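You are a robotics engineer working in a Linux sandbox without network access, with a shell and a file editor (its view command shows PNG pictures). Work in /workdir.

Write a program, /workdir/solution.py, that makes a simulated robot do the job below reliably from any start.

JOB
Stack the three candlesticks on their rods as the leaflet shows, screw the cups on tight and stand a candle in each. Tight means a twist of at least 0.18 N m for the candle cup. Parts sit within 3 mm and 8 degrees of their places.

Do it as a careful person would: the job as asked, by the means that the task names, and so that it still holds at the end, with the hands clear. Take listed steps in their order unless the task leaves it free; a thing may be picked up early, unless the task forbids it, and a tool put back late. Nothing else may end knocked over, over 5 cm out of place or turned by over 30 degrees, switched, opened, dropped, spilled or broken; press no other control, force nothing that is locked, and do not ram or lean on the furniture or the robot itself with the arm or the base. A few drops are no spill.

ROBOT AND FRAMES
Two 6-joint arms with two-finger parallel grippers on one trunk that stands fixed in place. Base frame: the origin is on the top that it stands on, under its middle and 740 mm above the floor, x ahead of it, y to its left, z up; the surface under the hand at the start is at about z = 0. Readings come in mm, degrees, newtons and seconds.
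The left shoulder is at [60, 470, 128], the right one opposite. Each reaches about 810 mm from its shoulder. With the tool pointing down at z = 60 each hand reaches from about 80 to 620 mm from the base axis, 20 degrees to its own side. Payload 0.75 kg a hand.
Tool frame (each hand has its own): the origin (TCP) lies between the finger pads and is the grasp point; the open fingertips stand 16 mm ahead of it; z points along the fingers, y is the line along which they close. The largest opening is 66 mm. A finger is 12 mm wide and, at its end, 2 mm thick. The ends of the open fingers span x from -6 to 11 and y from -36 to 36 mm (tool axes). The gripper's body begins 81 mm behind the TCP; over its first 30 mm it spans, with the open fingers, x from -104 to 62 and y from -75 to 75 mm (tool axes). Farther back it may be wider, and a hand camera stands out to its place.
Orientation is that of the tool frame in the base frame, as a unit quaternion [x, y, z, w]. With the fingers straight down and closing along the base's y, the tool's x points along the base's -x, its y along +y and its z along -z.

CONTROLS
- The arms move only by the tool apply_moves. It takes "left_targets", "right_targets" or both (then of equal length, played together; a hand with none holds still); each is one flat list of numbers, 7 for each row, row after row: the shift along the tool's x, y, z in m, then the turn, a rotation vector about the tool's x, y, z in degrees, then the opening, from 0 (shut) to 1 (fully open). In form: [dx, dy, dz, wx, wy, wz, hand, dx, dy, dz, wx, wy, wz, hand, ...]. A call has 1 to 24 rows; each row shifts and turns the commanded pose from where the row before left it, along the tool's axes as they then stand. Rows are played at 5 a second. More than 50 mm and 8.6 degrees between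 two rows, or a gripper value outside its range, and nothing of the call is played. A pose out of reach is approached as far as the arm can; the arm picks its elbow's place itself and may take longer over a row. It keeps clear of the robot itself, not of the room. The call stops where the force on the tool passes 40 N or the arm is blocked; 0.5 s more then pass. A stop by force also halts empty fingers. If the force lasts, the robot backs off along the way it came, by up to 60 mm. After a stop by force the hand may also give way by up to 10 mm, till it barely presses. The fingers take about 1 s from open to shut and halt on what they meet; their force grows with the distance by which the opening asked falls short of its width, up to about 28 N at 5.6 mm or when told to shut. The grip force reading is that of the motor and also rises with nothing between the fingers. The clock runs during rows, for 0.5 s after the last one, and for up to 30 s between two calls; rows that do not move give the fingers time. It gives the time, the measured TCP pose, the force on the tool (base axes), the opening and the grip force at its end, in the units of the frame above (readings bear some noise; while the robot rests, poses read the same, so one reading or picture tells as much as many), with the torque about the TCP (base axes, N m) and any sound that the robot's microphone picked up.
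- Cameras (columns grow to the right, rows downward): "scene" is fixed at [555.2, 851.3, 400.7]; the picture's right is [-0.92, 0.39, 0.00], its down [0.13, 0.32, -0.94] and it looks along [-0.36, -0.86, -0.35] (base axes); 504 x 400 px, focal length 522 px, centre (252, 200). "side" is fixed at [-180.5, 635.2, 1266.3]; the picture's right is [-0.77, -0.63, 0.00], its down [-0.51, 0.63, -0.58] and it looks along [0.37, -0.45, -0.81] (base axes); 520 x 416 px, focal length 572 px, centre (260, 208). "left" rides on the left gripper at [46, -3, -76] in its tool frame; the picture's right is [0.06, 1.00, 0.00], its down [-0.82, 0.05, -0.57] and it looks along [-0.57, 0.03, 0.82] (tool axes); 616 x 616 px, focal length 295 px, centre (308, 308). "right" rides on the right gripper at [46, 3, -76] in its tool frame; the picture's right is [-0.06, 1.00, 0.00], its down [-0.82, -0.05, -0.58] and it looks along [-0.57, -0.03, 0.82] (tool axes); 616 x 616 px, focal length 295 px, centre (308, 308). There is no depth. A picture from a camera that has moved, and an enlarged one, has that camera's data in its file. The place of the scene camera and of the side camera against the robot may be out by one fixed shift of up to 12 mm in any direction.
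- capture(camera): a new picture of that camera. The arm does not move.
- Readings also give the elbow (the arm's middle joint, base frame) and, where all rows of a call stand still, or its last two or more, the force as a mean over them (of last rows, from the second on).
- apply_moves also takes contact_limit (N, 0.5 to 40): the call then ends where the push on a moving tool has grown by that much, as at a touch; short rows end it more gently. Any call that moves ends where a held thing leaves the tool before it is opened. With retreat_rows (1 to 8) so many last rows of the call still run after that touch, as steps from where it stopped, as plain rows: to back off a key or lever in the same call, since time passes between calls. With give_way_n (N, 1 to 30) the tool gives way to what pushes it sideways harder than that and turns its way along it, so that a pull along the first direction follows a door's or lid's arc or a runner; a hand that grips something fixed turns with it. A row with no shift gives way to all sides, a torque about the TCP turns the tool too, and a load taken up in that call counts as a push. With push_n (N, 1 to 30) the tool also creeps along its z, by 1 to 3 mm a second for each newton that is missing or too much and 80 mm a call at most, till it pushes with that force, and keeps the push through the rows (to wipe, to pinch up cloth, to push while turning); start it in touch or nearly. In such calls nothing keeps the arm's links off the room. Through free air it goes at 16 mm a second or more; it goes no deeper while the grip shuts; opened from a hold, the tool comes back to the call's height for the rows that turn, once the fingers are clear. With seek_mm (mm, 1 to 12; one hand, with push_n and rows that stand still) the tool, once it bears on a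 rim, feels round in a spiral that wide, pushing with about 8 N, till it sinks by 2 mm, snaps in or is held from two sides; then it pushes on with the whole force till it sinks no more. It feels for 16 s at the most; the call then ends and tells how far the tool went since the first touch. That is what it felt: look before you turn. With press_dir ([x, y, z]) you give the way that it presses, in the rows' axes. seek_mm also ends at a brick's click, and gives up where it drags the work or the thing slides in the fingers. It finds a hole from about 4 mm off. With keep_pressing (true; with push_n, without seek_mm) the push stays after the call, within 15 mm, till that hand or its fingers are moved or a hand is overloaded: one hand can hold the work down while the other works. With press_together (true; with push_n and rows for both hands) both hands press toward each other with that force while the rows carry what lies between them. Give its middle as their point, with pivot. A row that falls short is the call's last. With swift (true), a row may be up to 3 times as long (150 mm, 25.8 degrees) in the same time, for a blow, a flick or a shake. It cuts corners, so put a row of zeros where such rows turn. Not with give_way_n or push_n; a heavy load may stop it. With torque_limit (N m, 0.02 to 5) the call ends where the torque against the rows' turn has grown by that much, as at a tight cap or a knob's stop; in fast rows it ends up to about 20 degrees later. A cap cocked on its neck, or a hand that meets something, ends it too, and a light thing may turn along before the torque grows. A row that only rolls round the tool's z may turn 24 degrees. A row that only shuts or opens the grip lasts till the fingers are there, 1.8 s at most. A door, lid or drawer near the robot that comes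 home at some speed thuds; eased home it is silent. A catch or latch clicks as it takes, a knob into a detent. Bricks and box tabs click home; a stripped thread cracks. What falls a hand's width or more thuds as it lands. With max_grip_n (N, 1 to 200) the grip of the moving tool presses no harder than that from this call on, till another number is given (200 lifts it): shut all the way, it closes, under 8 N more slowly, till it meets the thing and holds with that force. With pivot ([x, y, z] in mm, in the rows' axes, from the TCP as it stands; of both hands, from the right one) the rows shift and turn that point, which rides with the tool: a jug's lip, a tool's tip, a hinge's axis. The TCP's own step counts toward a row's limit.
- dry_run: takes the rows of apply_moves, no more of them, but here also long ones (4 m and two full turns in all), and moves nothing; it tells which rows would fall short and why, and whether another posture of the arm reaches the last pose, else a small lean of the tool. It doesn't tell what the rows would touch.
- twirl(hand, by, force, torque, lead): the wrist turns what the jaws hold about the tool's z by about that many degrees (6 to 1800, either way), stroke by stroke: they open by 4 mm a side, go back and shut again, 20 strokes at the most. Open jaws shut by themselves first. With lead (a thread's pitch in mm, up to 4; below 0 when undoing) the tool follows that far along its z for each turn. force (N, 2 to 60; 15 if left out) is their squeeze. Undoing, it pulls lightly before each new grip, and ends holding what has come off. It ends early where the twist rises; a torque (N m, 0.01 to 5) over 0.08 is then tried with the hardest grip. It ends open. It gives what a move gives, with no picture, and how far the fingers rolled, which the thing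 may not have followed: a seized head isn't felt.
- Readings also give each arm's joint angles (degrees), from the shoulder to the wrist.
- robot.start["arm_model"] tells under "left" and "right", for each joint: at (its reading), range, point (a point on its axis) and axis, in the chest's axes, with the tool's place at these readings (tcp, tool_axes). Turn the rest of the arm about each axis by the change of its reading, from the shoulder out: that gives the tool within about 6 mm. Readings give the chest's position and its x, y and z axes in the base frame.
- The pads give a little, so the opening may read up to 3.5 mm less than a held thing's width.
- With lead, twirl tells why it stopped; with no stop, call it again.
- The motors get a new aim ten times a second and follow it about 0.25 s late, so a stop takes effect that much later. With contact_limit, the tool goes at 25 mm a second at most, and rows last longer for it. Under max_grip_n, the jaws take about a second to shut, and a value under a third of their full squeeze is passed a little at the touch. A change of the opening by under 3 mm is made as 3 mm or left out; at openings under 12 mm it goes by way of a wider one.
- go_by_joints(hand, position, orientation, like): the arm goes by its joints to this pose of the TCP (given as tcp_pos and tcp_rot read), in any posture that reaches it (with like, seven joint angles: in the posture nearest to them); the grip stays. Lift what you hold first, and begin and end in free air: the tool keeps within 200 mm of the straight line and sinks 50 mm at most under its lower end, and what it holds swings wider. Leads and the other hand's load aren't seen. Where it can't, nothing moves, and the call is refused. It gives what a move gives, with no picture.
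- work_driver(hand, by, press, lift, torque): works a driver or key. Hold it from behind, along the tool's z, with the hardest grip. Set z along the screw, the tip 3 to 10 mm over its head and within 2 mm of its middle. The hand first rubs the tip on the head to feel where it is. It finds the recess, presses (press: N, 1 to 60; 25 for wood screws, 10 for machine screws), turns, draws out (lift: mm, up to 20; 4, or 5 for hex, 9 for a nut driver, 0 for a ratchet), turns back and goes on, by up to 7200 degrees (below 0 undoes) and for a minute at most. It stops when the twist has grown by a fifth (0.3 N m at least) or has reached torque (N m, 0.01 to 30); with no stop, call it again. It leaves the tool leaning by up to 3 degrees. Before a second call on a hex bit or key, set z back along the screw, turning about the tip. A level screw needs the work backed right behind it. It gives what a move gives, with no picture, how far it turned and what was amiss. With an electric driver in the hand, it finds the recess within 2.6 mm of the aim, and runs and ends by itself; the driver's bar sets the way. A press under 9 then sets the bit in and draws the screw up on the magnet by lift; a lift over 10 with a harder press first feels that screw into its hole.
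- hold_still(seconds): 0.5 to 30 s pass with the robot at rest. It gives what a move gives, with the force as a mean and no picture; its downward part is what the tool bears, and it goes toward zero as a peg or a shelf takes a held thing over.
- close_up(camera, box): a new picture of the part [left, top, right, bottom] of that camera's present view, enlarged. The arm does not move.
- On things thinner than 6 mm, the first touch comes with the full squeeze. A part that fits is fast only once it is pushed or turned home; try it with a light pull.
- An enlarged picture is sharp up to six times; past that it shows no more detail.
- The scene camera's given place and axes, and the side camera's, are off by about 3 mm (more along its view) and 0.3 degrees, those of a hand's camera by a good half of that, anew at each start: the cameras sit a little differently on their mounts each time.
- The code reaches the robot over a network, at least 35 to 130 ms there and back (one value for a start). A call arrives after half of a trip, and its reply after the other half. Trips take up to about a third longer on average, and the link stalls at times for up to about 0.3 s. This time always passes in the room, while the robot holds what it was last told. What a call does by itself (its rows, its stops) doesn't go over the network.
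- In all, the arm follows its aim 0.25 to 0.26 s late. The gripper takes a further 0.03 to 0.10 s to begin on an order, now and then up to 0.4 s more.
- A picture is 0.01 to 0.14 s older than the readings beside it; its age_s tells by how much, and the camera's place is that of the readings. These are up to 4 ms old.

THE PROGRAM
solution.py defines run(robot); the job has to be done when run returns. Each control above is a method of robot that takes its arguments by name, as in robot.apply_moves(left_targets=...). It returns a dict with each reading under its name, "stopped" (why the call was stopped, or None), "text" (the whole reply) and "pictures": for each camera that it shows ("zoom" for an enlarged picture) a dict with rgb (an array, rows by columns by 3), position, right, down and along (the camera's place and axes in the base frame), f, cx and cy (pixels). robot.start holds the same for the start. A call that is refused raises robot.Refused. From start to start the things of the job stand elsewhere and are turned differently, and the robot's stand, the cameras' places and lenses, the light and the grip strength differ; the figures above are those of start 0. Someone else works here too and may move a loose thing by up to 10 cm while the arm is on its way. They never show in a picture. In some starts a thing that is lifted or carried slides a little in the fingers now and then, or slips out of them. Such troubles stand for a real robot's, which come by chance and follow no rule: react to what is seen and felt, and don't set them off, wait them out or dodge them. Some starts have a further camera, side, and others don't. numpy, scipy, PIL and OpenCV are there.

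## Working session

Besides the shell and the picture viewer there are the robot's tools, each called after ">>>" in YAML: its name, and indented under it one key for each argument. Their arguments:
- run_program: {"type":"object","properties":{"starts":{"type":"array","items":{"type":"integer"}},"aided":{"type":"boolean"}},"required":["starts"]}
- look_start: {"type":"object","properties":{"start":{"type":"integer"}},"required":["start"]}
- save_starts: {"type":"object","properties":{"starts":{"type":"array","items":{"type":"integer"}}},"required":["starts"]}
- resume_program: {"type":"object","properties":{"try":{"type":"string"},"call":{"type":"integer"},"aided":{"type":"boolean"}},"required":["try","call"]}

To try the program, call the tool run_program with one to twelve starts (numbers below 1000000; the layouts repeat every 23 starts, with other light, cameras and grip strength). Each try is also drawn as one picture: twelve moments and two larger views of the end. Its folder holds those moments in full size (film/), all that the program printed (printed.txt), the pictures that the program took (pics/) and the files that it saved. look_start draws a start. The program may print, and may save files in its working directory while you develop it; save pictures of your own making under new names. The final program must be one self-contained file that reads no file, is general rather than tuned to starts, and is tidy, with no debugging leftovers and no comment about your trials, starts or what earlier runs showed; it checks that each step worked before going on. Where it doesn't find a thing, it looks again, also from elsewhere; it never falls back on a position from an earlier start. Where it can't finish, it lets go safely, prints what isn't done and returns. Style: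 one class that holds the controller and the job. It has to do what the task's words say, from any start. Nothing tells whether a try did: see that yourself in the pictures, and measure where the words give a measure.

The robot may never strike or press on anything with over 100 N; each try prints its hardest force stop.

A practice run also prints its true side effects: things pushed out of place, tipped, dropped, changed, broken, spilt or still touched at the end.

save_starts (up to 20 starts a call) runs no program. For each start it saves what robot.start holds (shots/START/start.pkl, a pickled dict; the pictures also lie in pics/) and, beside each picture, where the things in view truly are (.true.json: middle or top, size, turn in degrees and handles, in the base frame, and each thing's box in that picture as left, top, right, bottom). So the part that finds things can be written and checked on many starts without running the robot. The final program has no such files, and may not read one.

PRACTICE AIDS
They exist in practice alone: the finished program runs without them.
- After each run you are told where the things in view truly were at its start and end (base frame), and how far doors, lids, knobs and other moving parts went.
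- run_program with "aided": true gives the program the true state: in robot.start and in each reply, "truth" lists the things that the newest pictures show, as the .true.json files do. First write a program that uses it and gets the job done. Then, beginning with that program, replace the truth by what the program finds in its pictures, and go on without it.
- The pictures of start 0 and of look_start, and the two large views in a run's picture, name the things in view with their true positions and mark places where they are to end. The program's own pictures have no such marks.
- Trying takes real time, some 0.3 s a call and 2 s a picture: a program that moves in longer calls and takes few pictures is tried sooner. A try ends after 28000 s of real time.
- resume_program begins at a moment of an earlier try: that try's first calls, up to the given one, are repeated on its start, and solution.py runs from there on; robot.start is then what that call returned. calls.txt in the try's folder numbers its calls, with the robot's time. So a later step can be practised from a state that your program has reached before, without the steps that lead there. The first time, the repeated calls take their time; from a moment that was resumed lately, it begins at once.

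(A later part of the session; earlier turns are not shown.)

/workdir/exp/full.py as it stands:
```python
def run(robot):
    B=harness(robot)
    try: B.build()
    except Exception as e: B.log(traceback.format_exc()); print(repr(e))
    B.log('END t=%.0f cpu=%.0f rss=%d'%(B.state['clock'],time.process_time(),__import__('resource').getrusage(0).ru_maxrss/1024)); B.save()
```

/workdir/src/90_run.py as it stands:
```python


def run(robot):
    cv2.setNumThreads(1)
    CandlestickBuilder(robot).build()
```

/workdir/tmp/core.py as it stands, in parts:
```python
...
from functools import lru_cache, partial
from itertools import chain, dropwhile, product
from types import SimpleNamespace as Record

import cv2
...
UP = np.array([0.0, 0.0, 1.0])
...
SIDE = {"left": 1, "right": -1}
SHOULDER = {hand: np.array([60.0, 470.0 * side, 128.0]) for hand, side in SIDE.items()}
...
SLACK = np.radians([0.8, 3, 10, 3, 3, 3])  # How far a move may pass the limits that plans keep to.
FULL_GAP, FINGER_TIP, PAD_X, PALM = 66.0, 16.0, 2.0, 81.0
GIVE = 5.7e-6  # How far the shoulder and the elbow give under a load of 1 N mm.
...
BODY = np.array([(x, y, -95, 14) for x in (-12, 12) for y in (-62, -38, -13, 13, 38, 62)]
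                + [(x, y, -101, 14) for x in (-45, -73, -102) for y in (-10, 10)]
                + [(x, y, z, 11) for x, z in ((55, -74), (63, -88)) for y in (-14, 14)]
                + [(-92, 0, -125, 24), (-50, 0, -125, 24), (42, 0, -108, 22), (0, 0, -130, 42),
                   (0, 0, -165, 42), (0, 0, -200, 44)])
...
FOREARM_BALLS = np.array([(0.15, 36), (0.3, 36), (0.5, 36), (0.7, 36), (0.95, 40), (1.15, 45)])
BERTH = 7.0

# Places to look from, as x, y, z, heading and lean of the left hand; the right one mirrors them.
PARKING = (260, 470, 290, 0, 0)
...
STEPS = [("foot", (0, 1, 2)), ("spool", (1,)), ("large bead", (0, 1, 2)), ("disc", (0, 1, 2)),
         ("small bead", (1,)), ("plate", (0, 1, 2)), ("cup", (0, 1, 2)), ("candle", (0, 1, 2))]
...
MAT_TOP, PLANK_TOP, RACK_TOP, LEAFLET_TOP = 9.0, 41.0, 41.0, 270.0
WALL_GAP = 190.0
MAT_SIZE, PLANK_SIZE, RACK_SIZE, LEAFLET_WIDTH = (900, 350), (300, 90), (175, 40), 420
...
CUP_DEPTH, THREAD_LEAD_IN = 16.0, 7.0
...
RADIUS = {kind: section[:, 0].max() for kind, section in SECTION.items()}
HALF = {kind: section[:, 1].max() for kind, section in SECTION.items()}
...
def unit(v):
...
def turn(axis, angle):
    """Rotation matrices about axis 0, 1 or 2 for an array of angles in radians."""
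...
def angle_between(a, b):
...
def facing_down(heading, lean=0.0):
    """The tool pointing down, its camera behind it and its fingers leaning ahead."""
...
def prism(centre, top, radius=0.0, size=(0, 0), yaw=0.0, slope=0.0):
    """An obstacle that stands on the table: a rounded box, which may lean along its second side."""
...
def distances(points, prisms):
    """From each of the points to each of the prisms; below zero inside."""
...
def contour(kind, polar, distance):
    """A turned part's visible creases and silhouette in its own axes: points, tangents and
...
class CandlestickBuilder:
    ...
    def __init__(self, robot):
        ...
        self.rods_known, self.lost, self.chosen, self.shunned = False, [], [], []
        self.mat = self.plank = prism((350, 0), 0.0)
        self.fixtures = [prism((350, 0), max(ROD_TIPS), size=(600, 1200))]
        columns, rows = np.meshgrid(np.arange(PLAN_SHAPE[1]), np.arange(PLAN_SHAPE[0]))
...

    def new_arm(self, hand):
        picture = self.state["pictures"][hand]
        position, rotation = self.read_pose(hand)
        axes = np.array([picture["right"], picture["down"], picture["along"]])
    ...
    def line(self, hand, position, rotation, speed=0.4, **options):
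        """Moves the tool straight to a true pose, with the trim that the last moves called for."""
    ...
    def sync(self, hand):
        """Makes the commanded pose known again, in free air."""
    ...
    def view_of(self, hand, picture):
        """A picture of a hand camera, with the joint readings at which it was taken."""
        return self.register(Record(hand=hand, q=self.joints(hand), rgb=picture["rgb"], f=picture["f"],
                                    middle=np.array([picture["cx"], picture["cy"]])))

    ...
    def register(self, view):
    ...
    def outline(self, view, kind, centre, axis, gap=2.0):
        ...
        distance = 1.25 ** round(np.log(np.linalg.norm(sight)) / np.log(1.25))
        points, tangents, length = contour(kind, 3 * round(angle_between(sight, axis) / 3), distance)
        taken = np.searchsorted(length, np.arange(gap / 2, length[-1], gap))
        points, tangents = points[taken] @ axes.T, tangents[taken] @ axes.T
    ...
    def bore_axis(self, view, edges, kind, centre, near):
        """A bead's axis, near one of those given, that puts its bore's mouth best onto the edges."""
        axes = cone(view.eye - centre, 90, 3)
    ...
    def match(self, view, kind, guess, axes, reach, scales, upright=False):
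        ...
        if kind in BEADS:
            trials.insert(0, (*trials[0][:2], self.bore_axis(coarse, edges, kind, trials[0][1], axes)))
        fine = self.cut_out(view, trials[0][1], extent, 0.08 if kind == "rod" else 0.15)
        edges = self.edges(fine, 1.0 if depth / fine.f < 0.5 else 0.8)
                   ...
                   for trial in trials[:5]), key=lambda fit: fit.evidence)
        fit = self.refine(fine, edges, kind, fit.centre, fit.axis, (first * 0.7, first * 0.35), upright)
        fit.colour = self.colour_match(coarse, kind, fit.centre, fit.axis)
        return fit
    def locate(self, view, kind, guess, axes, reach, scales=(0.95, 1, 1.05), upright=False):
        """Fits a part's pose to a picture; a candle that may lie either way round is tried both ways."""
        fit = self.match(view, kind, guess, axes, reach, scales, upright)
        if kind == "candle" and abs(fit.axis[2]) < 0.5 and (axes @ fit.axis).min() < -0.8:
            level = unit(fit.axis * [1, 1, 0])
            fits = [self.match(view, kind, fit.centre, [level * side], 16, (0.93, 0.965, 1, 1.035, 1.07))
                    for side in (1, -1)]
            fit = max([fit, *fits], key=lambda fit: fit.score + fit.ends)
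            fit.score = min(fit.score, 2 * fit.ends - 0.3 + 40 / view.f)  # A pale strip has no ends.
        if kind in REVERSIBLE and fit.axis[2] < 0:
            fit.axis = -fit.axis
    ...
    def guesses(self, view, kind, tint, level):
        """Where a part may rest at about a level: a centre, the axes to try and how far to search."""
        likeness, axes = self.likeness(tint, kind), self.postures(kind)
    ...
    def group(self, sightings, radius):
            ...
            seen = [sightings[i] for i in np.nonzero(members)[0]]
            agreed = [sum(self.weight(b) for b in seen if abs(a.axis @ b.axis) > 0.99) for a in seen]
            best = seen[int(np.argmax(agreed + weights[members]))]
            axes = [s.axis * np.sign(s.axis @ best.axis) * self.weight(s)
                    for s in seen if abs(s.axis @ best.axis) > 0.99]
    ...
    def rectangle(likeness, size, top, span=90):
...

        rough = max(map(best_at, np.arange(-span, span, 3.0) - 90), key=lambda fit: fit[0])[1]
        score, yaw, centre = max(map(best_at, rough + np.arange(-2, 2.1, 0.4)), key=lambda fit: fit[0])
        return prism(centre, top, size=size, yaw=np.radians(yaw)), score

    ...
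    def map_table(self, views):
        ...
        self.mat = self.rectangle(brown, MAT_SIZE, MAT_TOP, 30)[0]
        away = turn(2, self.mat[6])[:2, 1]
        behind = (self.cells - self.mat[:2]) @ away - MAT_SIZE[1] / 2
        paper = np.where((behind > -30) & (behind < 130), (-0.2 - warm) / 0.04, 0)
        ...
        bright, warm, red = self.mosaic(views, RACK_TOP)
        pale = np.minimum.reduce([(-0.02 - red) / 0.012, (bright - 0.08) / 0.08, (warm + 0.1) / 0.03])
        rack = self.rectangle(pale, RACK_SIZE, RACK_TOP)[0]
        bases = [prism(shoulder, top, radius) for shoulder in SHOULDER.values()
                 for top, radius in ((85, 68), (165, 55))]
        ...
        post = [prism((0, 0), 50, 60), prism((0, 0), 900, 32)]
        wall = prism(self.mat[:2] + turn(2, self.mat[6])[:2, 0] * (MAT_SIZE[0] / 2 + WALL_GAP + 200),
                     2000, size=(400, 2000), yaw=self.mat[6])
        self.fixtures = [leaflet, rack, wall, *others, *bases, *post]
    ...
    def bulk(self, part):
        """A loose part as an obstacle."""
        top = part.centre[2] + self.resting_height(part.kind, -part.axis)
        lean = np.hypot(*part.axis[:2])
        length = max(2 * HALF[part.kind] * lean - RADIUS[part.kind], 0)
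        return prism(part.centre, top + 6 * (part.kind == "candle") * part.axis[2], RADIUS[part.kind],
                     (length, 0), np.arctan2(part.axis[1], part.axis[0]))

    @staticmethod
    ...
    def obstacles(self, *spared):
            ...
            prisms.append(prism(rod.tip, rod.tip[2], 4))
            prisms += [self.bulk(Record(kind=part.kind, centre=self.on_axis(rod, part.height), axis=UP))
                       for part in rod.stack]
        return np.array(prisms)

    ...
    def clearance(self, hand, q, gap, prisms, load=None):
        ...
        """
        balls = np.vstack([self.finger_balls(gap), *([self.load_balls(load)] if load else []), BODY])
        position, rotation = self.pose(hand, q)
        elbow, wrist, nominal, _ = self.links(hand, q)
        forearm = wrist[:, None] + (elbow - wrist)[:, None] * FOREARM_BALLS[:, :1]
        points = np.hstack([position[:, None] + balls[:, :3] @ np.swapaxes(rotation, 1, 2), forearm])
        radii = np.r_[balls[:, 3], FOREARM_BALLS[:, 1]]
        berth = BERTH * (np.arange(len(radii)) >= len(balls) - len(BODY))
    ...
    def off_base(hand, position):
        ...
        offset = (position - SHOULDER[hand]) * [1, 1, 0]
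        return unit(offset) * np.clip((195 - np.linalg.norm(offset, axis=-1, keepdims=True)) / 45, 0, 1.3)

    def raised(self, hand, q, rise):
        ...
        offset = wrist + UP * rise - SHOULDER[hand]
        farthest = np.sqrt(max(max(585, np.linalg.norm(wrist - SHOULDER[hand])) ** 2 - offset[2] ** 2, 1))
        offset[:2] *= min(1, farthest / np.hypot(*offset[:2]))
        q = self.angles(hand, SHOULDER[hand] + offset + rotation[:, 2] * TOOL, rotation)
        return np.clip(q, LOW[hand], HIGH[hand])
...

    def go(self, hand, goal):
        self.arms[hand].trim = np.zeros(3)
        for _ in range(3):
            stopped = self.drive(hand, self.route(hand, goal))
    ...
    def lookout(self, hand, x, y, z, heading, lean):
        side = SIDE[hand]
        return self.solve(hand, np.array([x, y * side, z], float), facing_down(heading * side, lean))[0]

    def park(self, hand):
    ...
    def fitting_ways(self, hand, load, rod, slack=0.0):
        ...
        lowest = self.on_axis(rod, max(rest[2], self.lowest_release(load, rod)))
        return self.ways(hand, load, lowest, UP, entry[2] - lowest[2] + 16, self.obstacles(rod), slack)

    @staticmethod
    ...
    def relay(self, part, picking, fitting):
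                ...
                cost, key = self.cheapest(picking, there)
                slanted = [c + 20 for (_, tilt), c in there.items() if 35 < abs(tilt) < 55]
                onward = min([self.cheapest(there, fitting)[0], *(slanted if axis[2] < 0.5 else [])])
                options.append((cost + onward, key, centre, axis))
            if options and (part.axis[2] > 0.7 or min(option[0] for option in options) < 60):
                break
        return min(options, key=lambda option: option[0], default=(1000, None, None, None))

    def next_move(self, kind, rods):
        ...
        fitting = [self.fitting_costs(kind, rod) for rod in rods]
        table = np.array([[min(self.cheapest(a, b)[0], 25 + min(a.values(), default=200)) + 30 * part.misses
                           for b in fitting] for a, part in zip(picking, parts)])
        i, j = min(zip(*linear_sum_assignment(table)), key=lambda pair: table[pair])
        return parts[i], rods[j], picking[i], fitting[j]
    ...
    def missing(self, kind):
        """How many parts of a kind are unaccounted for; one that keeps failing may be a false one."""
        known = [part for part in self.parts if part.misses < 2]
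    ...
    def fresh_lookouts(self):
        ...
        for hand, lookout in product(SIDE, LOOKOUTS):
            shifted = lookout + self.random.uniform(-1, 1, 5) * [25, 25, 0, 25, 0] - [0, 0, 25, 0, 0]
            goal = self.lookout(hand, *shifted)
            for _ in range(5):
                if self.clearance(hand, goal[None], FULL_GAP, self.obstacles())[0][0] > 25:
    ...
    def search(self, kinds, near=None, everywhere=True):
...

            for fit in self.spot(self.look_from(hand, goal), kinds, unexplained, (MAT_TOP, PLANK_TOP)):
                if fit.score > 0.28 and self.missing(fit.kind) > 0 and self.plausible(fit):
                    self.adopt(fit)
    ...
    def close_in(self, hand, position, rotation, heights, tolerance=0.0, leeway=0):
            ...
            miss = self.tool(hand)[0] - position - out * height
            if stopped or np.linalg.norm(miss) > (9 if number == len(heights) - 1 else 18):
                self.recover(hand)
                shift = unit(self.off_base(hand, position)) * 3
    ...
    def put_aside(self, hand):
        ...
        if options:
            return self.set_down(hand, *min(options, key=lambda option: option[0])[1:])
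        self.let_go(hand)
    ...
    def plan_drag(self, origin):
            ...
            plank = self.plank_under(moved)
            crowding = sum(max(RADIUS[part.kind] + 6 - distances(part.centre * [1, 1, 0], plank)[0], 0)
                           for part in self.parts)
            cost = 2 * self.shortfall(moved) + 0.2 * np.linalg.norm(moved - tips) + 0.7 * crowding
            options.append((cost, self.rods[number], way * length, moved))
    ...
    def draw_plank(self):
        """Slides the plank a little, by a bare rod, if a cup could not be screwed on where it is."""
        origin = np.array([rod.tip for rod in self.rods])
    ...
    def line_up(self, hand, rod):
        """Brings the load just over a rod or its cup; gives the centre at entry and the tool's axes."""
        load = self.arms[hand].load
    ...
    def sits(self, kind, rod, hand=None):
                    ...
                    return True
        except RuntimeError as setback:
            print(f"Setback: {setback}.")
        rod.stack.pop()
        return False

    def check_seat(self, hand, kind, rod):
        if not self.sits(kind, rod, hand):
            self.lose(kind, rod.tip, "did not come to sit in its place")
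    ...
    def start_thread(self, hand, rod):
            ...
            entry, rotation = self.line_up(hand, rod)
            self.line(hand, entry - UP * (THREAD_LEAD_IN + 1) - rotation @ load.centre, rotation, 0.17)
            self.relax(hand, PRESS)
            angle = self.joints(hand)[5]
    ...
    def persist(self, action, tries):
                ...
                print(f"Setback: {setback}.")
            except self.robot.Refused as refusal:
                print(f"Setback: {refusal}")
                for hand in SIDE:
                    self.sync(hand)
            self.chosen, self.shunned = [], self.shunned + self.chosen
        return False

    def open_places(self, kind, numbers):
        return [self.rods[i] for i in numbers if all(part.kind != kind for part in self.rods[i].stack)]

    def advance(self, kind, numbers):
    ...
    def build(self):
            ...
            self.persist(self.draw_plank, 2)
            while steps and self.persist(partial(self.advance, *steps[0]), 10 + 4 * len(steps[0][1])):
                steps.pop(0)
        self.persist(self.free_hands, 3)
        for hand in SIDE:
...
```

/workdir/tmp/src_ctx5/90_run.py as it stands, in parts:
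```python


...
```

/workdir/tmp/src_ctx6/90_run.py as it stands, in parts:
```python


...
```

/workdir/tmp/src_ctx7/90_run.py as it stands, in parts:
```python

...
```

View /workdir/tmp/m.png

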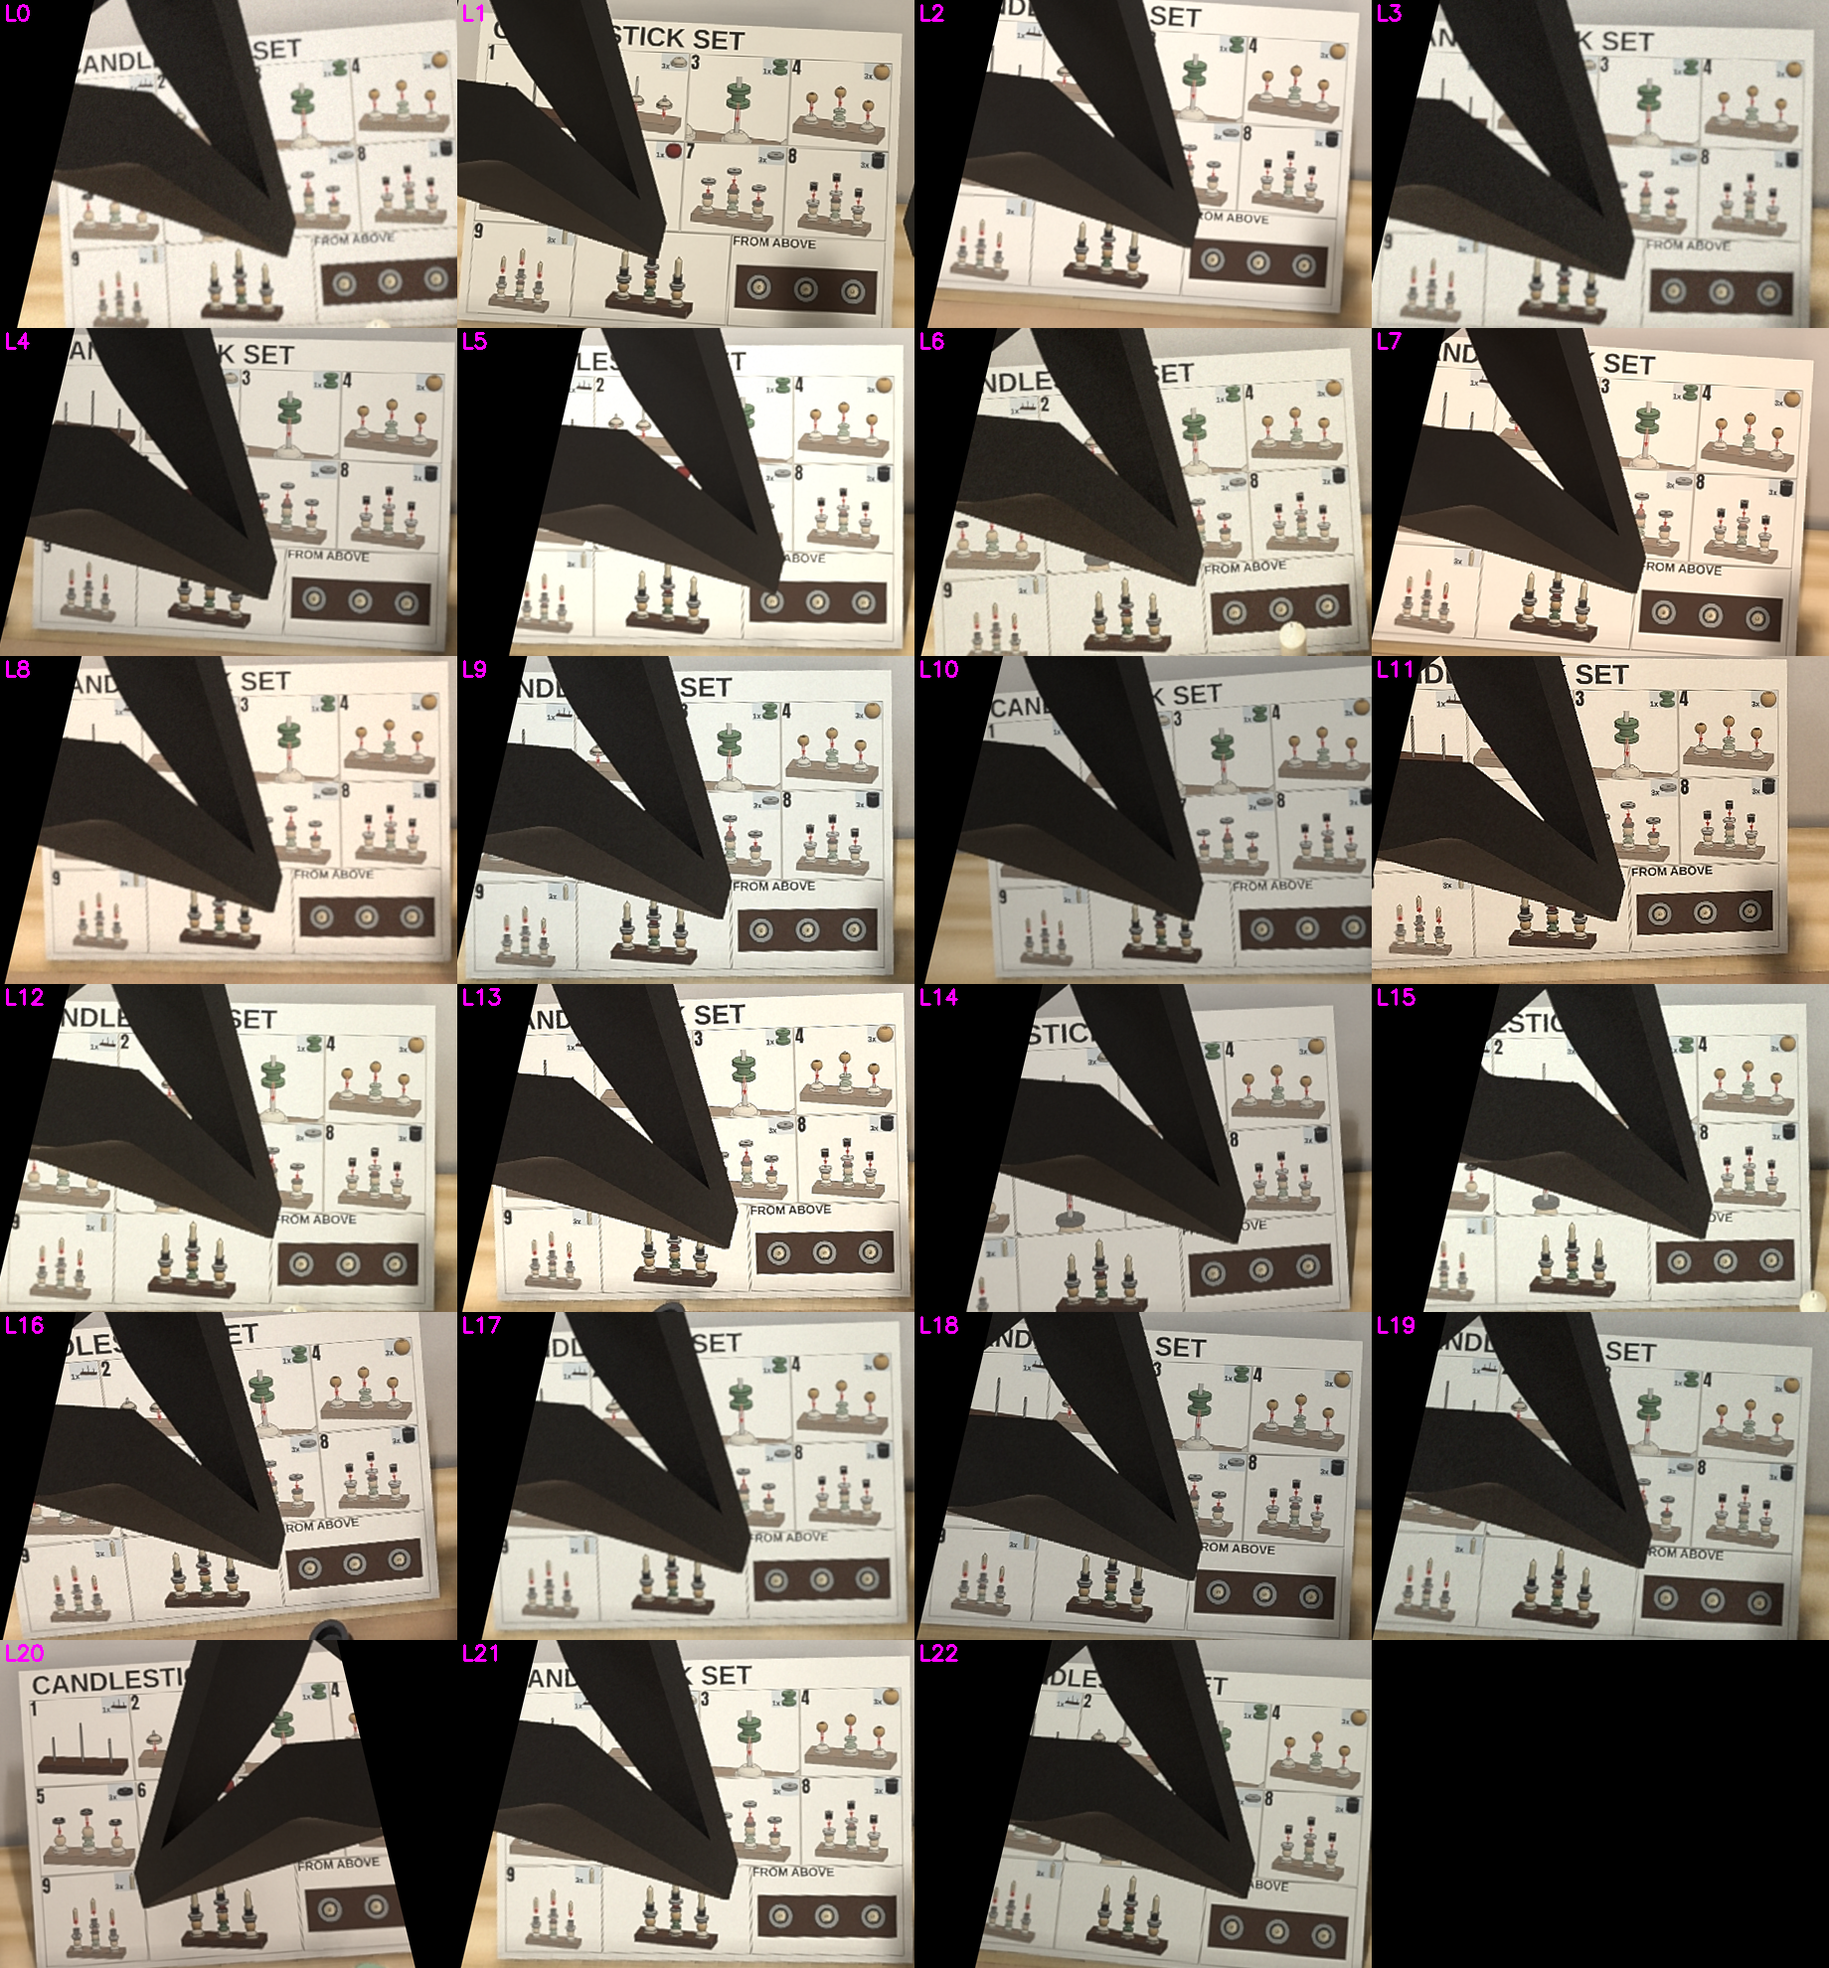

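```bash
cd /workdir; grep -h "line miss" runs/*/log.txt | python3 -c "
import sys,re,numpy as np
F=[]
for l in sys.stdin:
    m=re.findall(r'\[([^\]]*)\]',l)
    try: F.append((np.array(m[0].split(),float),np.array(m[-1].split(),float)))
    except: pass
f=np.array([x[1] for x in F if len(x[1])==3]); print(len(f),np.percentile(f[:,2],[1,50,90,99,100]))
for a,b in F:
    if len(b)==3 and b[2]>17: print(a,b)
"; grep -h " lower " runs/04[5]*/log.txt | python3 -c "
import sys,re,numpy as np
f=np.array([np.array(re.findall(r'\[([^\]]*)\]',l)[-1].split(),float) for l in sys.stdin]); print(len(f),np.percentile(f[:,2],[1,50,90,99,100]))"
cat tmp/ed.py; awk 'length>100{n++} END{print n}' tmp/core.py; awk 'length>105{print FILENAME": "FNR": "length}' src/*.py
```

```text
256 [-9.3   5.    7.3  18.75 31.1 ]
[-0.5 -0.1  9.6] [ 1.9  2.1 22.6]
[-0.3  0.8 11.9] [ 0.3  1.1 23.9]
[2.1 3.3 4.2] [ 2.5  7.7 31.1]
172 [-7.006  5.8   10.08  11.6   11.9  ]
def sub(f,a,b,n=1):
    f=f if '/' in f else [x for x in __import__('glob').glob('/workdir/src/'+f+'*.py')][0]
    s=open(f).read(); assert s.count(a)>=1,(f,a); open(f,'w').write(s.replace(a,b) if n==0 else s.replace(a,b,n))
def cut(f,a,b,new):
    f=f if '/' in f else [x for x in __import__('glob').glob('/workdir/src/'+f+'*.py')][0]
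    s=open(f).read(); i=s.index(a); j=s.index(b,i) if b else len(s); open(f,'w').write(s[:i]+new+s[j:])
32
src/50_plan.py: 39: 106
src/50_plan.py: 45: 106
src/50_plan.py: 258: 108
```

```bash
cd /workdir; cat > tmp/lint.py <<'E'
import ast,re,sys,collections
src=open('/workdir/tmp/core.py').read()+open('/workdir/src/90_run.py').read(); t=ast.parse(src)
names=collections.Counter(n.id for n in ast.walk(t) if isinstance(n,ast.Name) and isinstance(n.ctx,ast.Load))
attrs=collections.Counter(n.attr for n in ast.walk(t) if isinstance(n,ast.Attribute) and isinstance(n.ctx,ast.Load))
for n in t.body:
    if isinstance(n,(ast.Import,ast.ImportFrom)):
        for a in n.names:
            if not names[(a.asname or a.name)]: print('unused import',a.name)
    elif isinstance(n,ast.Assign):
        for x in ast.walk(n.targets[0]):
            if isinstance(x,ast.Name) and not names[x.id]: print('unused const',x.id)
    elif isinstance(n,ast.FunctionDef) and not names[n.name]: print('unused fn',n.name)
    elif isinstance(n,ast.ClassDef):
        ms=[m for m in n.body if isinstance(m,ast.FunctionDef)]
        print(len(ms),'methods')
        for m in ms:
            if not attrs[m.name]: print('unused method',m.name)
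            if not ast.get_docstring(m) and m.end_lineno-m.lineno>6: print('no doc',m.name,m.end_lineno-m.lineno)
for f in ast.walk(t):
    if isinstance(f,ast.FunctionDef):
        ld={n.id for n in ast.walk(f) if isinstance(n,ast.Name) and isinstance(n.ctx,ast.Load)}
        st={n.id for n in ast.walk(f) if isinstance(n,ast.Name) and isinstance(n.ctx,ast.Store)}|{a.arg for a in f.args.args}
        for v in st-ld-{'_'}: print('unused local',f.name,v)
stored={n.attr for n in ast.walk(t) if isinstance(n,ast.Attribute) and isinstance(n.ctx,ast.Store)}
stored|={k.arg for n in ast.walk(t) if isinstance(n,ast.Call) and getattr(n.func,'id','')=='Record' for k in n.keywords if k.arg}
print('unread attrs',[a for a in stored if not attrs[a]])
for i,l in enumerate(src.splitlines(),1):
    if len(l)>100: print(i,len(l),l.strip()[:60])
E
python3 tmp/lint.py
```

```text
unused const FINGER_TIP
152 methods
unused method __init__
no doc __init__ 10
no doc new_arm 10
no doc go 7
unread attrs []
462 103 return self.register(Record(hand=hand, q=self.joints(hand), 
541 101 points, tangents, length = contour(kind, 3 * round(angle_bet
616 101 """A bead's axis, near one of those given, that puts its bor
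644 103 trials.insert(0, (*trials[0][:2], self.bore_axis(coarse, edg
650 104 fit = self.refine(fine, edges, kind, fit.centre, fit.axis, (
655 105 """Fits a part's pose to a picture; a candle that may lie ei
659 105 fits = [self.match(view, kind, fit.centre, [level * side], 1
662 101 fit.score = min(fit.score, 2 * fit.ends - 0.3 + 40 / view.f)
727 102 """Where a part may rest at about a level: a centre, the axe
848 101 agreed = [sum(self.weight(b) for b in seen if abs(a.axis @ b
944 103 score, yaw, centre = max(map(best_at, rough + np.arange(-2, 
981 102 pale = np.minimum.reduce([(-0.02 - red) / 0.012, (bright - 0
988 101 wall = prism(self.mat[:2] + turn(2, self.mat[6])[:2, 0] * (M
1001 102 return prism(part.centre, top + 6 * (part.kind == "candle") 
1022 104 prisms += [self.bulk(Record(kind=part.kind, centre=self.on_a
1061 101 balls = np.vstack([self.finger_balls(gap), *([self.load_ball
1065 101 points = np.hstack([position[:, None] + balls[:, :3] @ np.sw
1079 106 return unit(offset) * np.clip((195 - np.linalg.norm(offset, 
1085 106 farthest = np.sqrt(max(max(585, np.linalg.norm(wrist - SHOUL
1145 104 return self.solve(hand, np.array([x, y * side, z], float), f
1234 103 return self.ways(hand, load, lowest, UP, entry[2] - lowest[2
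1287 101 onward = min([self.cheapest(there, fitting)[0], *(slanted if
1298 108 table = np.array([[min(self.cheapest(a, b)[0], 25 + min(a.va
1358 102 """How many parts of a kind are unaccounted for; one that ke
1398 101 shifted = lookout + self.random.uniform(-1, 1, 5) * [25, 25,
1425 103 for fit in self.spot(self.look_from(hand, goal), kinds, unex
1628 103 crowding = sum(max(RADIUS[part.kind] + 6 - distances(part.ce
1635 101 """Slides the plank a little, by a bare rod, if a cup could 
1742 104 """Brings the load just over a rod or its cup; gives the cen
1808 103 self.line(hand, entry - UP * (THREAD_LEAD_IN + 1) - rotation
1964 103 return [self.rods[i] for i in numbers if all(part.kind != ki
1982 102 while steps and self.persist(partial(self.advance, *steps[0]
```

```bash
cd /workdir; cp -r src tmp/src_ctx10a; cat > tmp/t1.py <<'E'
import sys; sys.path.insert(0,'/workdir/tmp')
from ed import *
sub('10','FULL_GAP, FINGER_TIP, PAD_X, PALM = 66.0, 16.0, 2.0, 81.0','FULL_GAP, PAD_X, PALM = 66.0, 2.0, 81.0')
sub('10','BERTH = 7.0\n','BERTH = 7.0\nTOUCH = 25.0  # The upward force in N that is more than the joints\' friction can feign.\n')
sub('30','''        return self.register(Record(hand=hand, q=self.joints(hand), rgb=picture["rgb"], f=picture["f"],
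                                    middle=np.array([picture["cx"], picture["cy"]])))''',
'''        return self.register(Record(hand=hand, q=self.joints(hand), rgb=picture["rgb"],
                                    f=picture["f"], middle=np.array([picture["cx"], picture["cy"]])))'''.replace(
'''f=picture["f"], middle=np.array([picture["cx"], picture["cy"]])))''','''f=picture["f"], middle=np.r_[picture["cx"], picture["cy"]]))'''))
sub('30','''        points, tangents, length = contour(kind, 3 * round(angle_between(sight, axis) / 3), distance)
''','''        polar = 3 * round(angle_between(sight, axis) / 3)
        points, tangents, length = contour(kind, polar, distance)
''')
sub('30','''"""A bead's axis, near one of those given, that puts its bore's mouth best onto the edges."""''','''"""A bead's axis, near one of those given, that puts its bore best onto the edges."""''')
sub('30','''            trials.insert(0, (*trials[0][:2], self.bore_axis(coarse, edges, kind, trials[0][1], axes)))
''','''            score, centre, _ = trials[0]
            trials.insert(0, (score, centre, self.bore_axis(coarse, edges, kind, centre, axes)))
''')
sub('30','''        fit = self.refine(fine, edges, kind, fit.centre, fit.axis, (first * 0.7, first * 0.35), upright)
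''','''        spreads = first * 0.7, first * 0.35
        fit = self.refine(fine, edges, kind, fit.centre, fit.axis, spreads, upright)
''')
sub('30','''"""Fits a part's pose to a picture; a candle that may lie either way round is tried both ways."""''','''"""Fits a part's pose to a picture; a lying candle is tried both ways round if need be."""''')
sub('30','''            level = unit(fit.axis * [1, 1, 0])
            fits = [self.match(view, kind, fit.centre, [level * side], 16, (0.93, 0.965, 1, 1.035, 1.07))
                    for side in (1, -1)]
''','''            level, scales = unit(fit.axis * [1, 1, 0]), (0.93, 0.965, 1, 1.035, 1.07)
            fits = [self.match(view, kind, fit.centre, [way], 16, scales) for way in (level, -level)]
'''.replace('''fits = [self.match(view, kind, fit.centre, [way], 16, scales) for way in (level, -level)]''','''fits = [self.match(view, kind, fit.centre, [level * side], 16, scales)
                    for side in (1, -1)]'''))
sub('30','''            fit.score = min(fit.score, 2 * fit.ends - 0.3 + 40 / view.f)  # A pale strip has no ends.
''','''            # The ends count for much, since any pale strip shows the two long sides.
            fit.score = min(fit.score, 2 * fit.ends - 0.3 + 40 / view.f)
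''')
sub('30','''"""Where a part may rest at about a level: a centre, the axes to try and how far to search."""''','''"""Where a part may rest at about a level: a centre, axes to try and how far to search."""''')
sub('40','''            agreed = [sum(self.weight(b) for b in seen if abs(a.axis @ b.axis) > 0.99) for a in seen]
''','''            agreed = [sum(self.weight(b) for b in seen if abs(a.axis @ b.axis) > 0.99)
                      for a in seen]
''')
sub('45','''        rough = max(map(best_at, np.arange(-span, span, 3.0) - 90), key=lambda fit: fit[0])[1]
        score, yaw, centre = max(map(best_at, rough + np.arange(-2, 2.1, 0.4)), key=lambda fit: fit[0])
''','''        rough = max(map(best_at, np.arange(-span, span, 3.0) - 90), key=itemgetter(0))[1]
        score, yaw, centre = max(map(best_at, rough + np.arange(-2, 2.1, 0.4)), key=itemgetter(0))
''')
sub('10','from itertools import chain, dropwhile, product\n','from itertools import chain, dropwhile, product\nfrom operator import itemgetter\n')
sub('50','key=lambda option: option[0], default','key=itemgetter(0), default')
sub('60','key=lambda option: option[0])[1:]','key=itemgetter(0))[1:]')
sub('60','key=lambda option: option[0], default','key=itemgetter(0), default')
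sub('45','''        pale = np.minimum.reduce([(-0.02 - red) / 0.012, (bright - 0.08) / 0.08, (warm + 0.1) / 0.03])
''','''        pale = np.minimum.reduce([(-0.02 - red) / 0.012, (bright - 0.08) / 0.08,
                                  (warm + 0.1) / 0.03])
''')
sub('45','''        away = turn(2, self.mat[6])[:2, 1]
''','''        rightward, away = turn(2, self.mat[6])[:2, :2].T
''')
sub('45','''        wall = prism(self.mat[:2] + turn(2, self.mat[6])[:2, 0] * (MAT_SIZE[0] / 2 + WALL_GAP + 200),
''','''        wall = prism(self.mat[:2] + rightward * (MAT_SIZE[0] / 2 + WALL_GAP + 200),
''')
sub('45','''        top = part.centre[2] + self.resting_height(part.kind, -part.axis)
        lean = np.hypot(*part.axis[:2])
        length = max(2 * HALF[part.kind] * lean - RADIUS[part.kind], 0)
        return prism(part.centre, top + 6 * (part.kind == "candle") * part.axis[2], RADIUS[part.kind],
                     (length, 0), np.arctan2(part.axis[1], part.axis[0]))
''','''        kind, (x, y, z) = part.kind, part.axis
        wick = 6 * z if kind == "candle" else 0
        top = part.centre[2] + self.resting_height(kind, -part.axis) + wick
        length = max(2 * HALF[kind] * np.hypot(x, y) - RADIUS[kind], 0)
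        return prism(part.centre, top, RADIUS[kind], (length, 0), np.arctan2(y, x))
''')
sub('45','''            prisms += [self.bulk(Record(kind=part.kind, centre=self.on_axis(rod, part.height), axis=UP))
                       for part in rod.stack]
''','''            for part in rod.stack:
                centre = self.on_axis(rod, part.height)
                prisms.append(self.bulk(Record(kind=part.kind, centre=centre, axis=UP)))
''')
sub('50','''        balls = np.vstack([self.finger_balls(gap), *([self.load_balls(load)] if load else []), BODY])
''','''        held = [self.load_balls(load)] if load else []
        balls = np.vstack([self.finger_balls(gap), *held, BODY])
''')
sub('50','''        points = np.hstack([position[:, None] + balls[:, :3] @ np.swapaxes(rotation, 1, 2), forearm])
''','''        points = position[:, None] + balls[:, :3] @ np.swapaxes(rotation, 1, 2)
        points = np.hstack([points, forearm])
''')
sub('50','''        return unit(offset) * np.clip((195 - np.linalg.norm(offset, axis=-1, keepdims=True)) / 45, 0, 1.3)
''','''        distance = np.linalg.norm(offset, axis=-1, keepdims=True)
        return unit(offset) * np.clip((195 - distance) / 45, 0, 1.3)
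''')
sub('50','''        farthest = np.sqrt(max(max(585, np.linalg.norm(wrist - SHOULDER[hand])) ** 2 - offset[2] ** 2, 1))
        offset[:2] *= min(1, farthest / np.hypot(*offset[:2]))
''','''        span = max(585, np.linalg.norm(wrist - SHOULDER[hand]))
        offset[:2] *= min(1, np.sqrt(max(span**2 - offset[2] ** 2, 1)) / np.hypot(*offset[:2]))
''')
sub('50','''        side = SIDE[hand]
        return self.solve(hand, np.array([x, y * side, z], float), facing_down(heading * side, lean))[0]
''','''        position = np.array([x, y * SIDE[hand], z], float)
        return self.solve(hand, position, facing_down(heading * SIDE[hand], lean))[0]
''')
sub('50','''        return self.ways(hand, load, lowest, UP, entry[2] - lowest[2] + 16, self.obstacles(rod), slack)
''','''        rise = entry[2] - lowest[2] + 16
        return self.ways(hand, load, lowest, UP, rise, self.obstacles(rod), slack)
''')
sub('50','''                slanted = [c + 20 for (_, tilt), c in there.items() if 35 < abs(tilt) < 55]
                onward = min([self.cheapest(there, fitting)[0], *(slanted if axis[2] < 0.5 else [])])
''','''                slanted = [price + 20 for (_, tilt), price in there.items()
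                           if 35 < abs(tilt) < 55 and axis[2] < 0.5]
                onward = min([self.cheapest(there, fitting)[0], *slanted])
''')
sub('50','''        table = np.array([[min(self.cheapest(a, b)[0], 25 + min(a.values(), default=200)) + 30 * part.misses
                           for b in fitting] for a, part in zip(picking, parts)])
''','''        table = np.array([[min(self.cheapest(a, b)[0], 25 + min(a.values(), default=200))
                           + 30 * part.misses for b in fitting] for a, part in zip(picking, parts)])
''')
sub('55','''"""How many parts of a kind are unaccounted for; one that keeps failing may be a false one."""''','''"""How many parts of a kind are unaccounted for; one that keeps failing may be false."""''')
sub('55','''            shifted = lookout + self.random.uniform(-1, 1, 5) * [25, 25, 0, 25, 0] - [0, 0, 25, 0, 0]
            goal = self.lookout(hand, *shifted)
''','''            shift = self.random.uniform(-1, 1, 5) * [25, 25, 0, 25, 0] - [0, 0, 25, 0, 0]
            goal = self.lookout(hand, *(lookout + shift))
''')
sub('55','''            for fit in self.spot(self.look_from(hand, goal), kinds, unexplained, (MAT_TOP, PLANK_TOP)):
''','''            view = self.look_from(hand, goal)
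            for fit in self.spot(view, kinds, unexplained, (MAT_TOP, PLANK_TOP)):
''')
sub('60','''            crowding = sum(max(RADIUS[part.kind] + 6 - distances(part.centre * [1, 1, 0], plank)[0], 0)
                           for part in self.parts)
''','''            crowding = sum(max(6 + RADIUS[p.kind] - distances(p.centre * [1, 1, 0], plank)[0], 0)
                           for p in self.parts)
''')
sub('60','''"""Slides the plank a little, by a bare rod, if a cup could not be screwed on where it is."""''','''"""Slides the plank a little, by a bare rod, if a cup could not be screwed on there."""''')
sub('60','''"""Brings the load just over a rod or its cup; gives the centre at entry and the tool's axes."""''','''"""Brings the load just over a rod or its cup; gives its centre at entry and the tool axes."""'''.replace('gives its centre at entry and the tool axes','gives its entry point and the tool axes'))
sub('60','''            self.line(hand, entry - UP * (THREAD_LEAD_IN + 1) - rotation @ load.centre, rotation, 0.17)
''','''            pressed = entry - UP * (THREAD_LEAD_IN + 1)
            self.line(hand, pressed - rotation @ load.centre, rotation, 0.17)
''')
sub('70','''        return [self.rods[i] for i in numbers if all(part.kind != kind for part in self.rods[i].stack)]
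''','''        rods = [self.rods[i] for i in numbers]
        return [rod for rod in rods if all(part.kind != kind for part in rod.stack)]
''')
sub('70','''            while steps and self.persist(partial(self.advance, *steps[0]), 10 + 4 * len(steps[0][1])):
                steps.pop(0)
''','''            for kind, numbers in STEPS:
                if not self.persist(partial(self.advance, kind, numbers), 10 + 4 * len(numbers)):
                    break
                steps.pop(0)
''')
sub('60','''            if stopped or np.linalg.norm(miss) > (9 if number == len(heights) - 1 else 18):
''','''            astray = np.linalg.norm(miss) > (9 if number == len(heights) - 1 else 18)
            if stopped or astray or self.state[hand + "_force"][2] > TOUCH:
''')
sub('70','''            except RuntimeError as setback:
                print(f"Setback: {setback}.")
            except self.robot.Refused as refusal:
                print(f"Setback: {refusal}")
                for hand in SIDE:
                    self.sync(hand)
''','''            except self.robot.Refused as refusal:
                print(f"Setback: {refusal}")
                for hand in SIDE:
                    self.sync(hand)
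            except RuntimeError as setback:
                print(f"Setback: {setback}.")
            except (ValueError, IndexError, cv2.error) as error:
                print(f"Setback: a measurement could not be worked out ({error}).")
''')
sub('20','''    def new_arm(self, hand):
''','''    def new_arm(self, hand):
        """All that is kept about an arm: its camera, its calibration, its command and its load."""
''') if 'def new_arm' in open('/workdir/src/20_model.py').read() else sub('10','''    def new_arm(self, hand):
''','''    def new_arm(self, hand):
        """All that is kept about an arm: its camera, its calibration, its command and its load."""
''')
sub('50','''    def go(self, hand, goal):
''','''    def go(self, hand, goal):
        """Takes a hand to a posture, and checks that it got there."""
''')
E
python3 tmp/t1.py && python3 tools/build.py && python3 tmp/lint.py; grep -n "Refused" -r runs/045_start250/log.txt | head -2; grep -n "no real\|RuntimeError)" src/*.py | head
```

```text
2013 lines
152 methods
unused method __init__
no doc __init__ 10
unread attrs []
```

```bash
cd /workdir; python3 - <<'E'
import sys; sys.path.insert(0,'/workdir/tmp')
from ed import *
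sub('10','''        self.mat = self.plank = prism((350, 0), 0.0)
''','''        # Until the survey is done, all the table in reach counts as an obstacle as high as a rod.
        self.mat = self.plank = prism((350, 0), 0.0)
''')
E
python3 tools/build.py exp/full.py; python3 tmp/lint.py; free -m; du -sh runs; df -h /workdir | tail -1
```

```text
2014 lines
152 methods
unused method __init__
no doc __init__ 11
unread attrs []
               total        used        free      shared  buff/cache   available
Mem:            3984         455        3080          13         735        3529
Swap:              0           0           0
18G	runs
/dev/vda        252G   19G   63G  24% /
```

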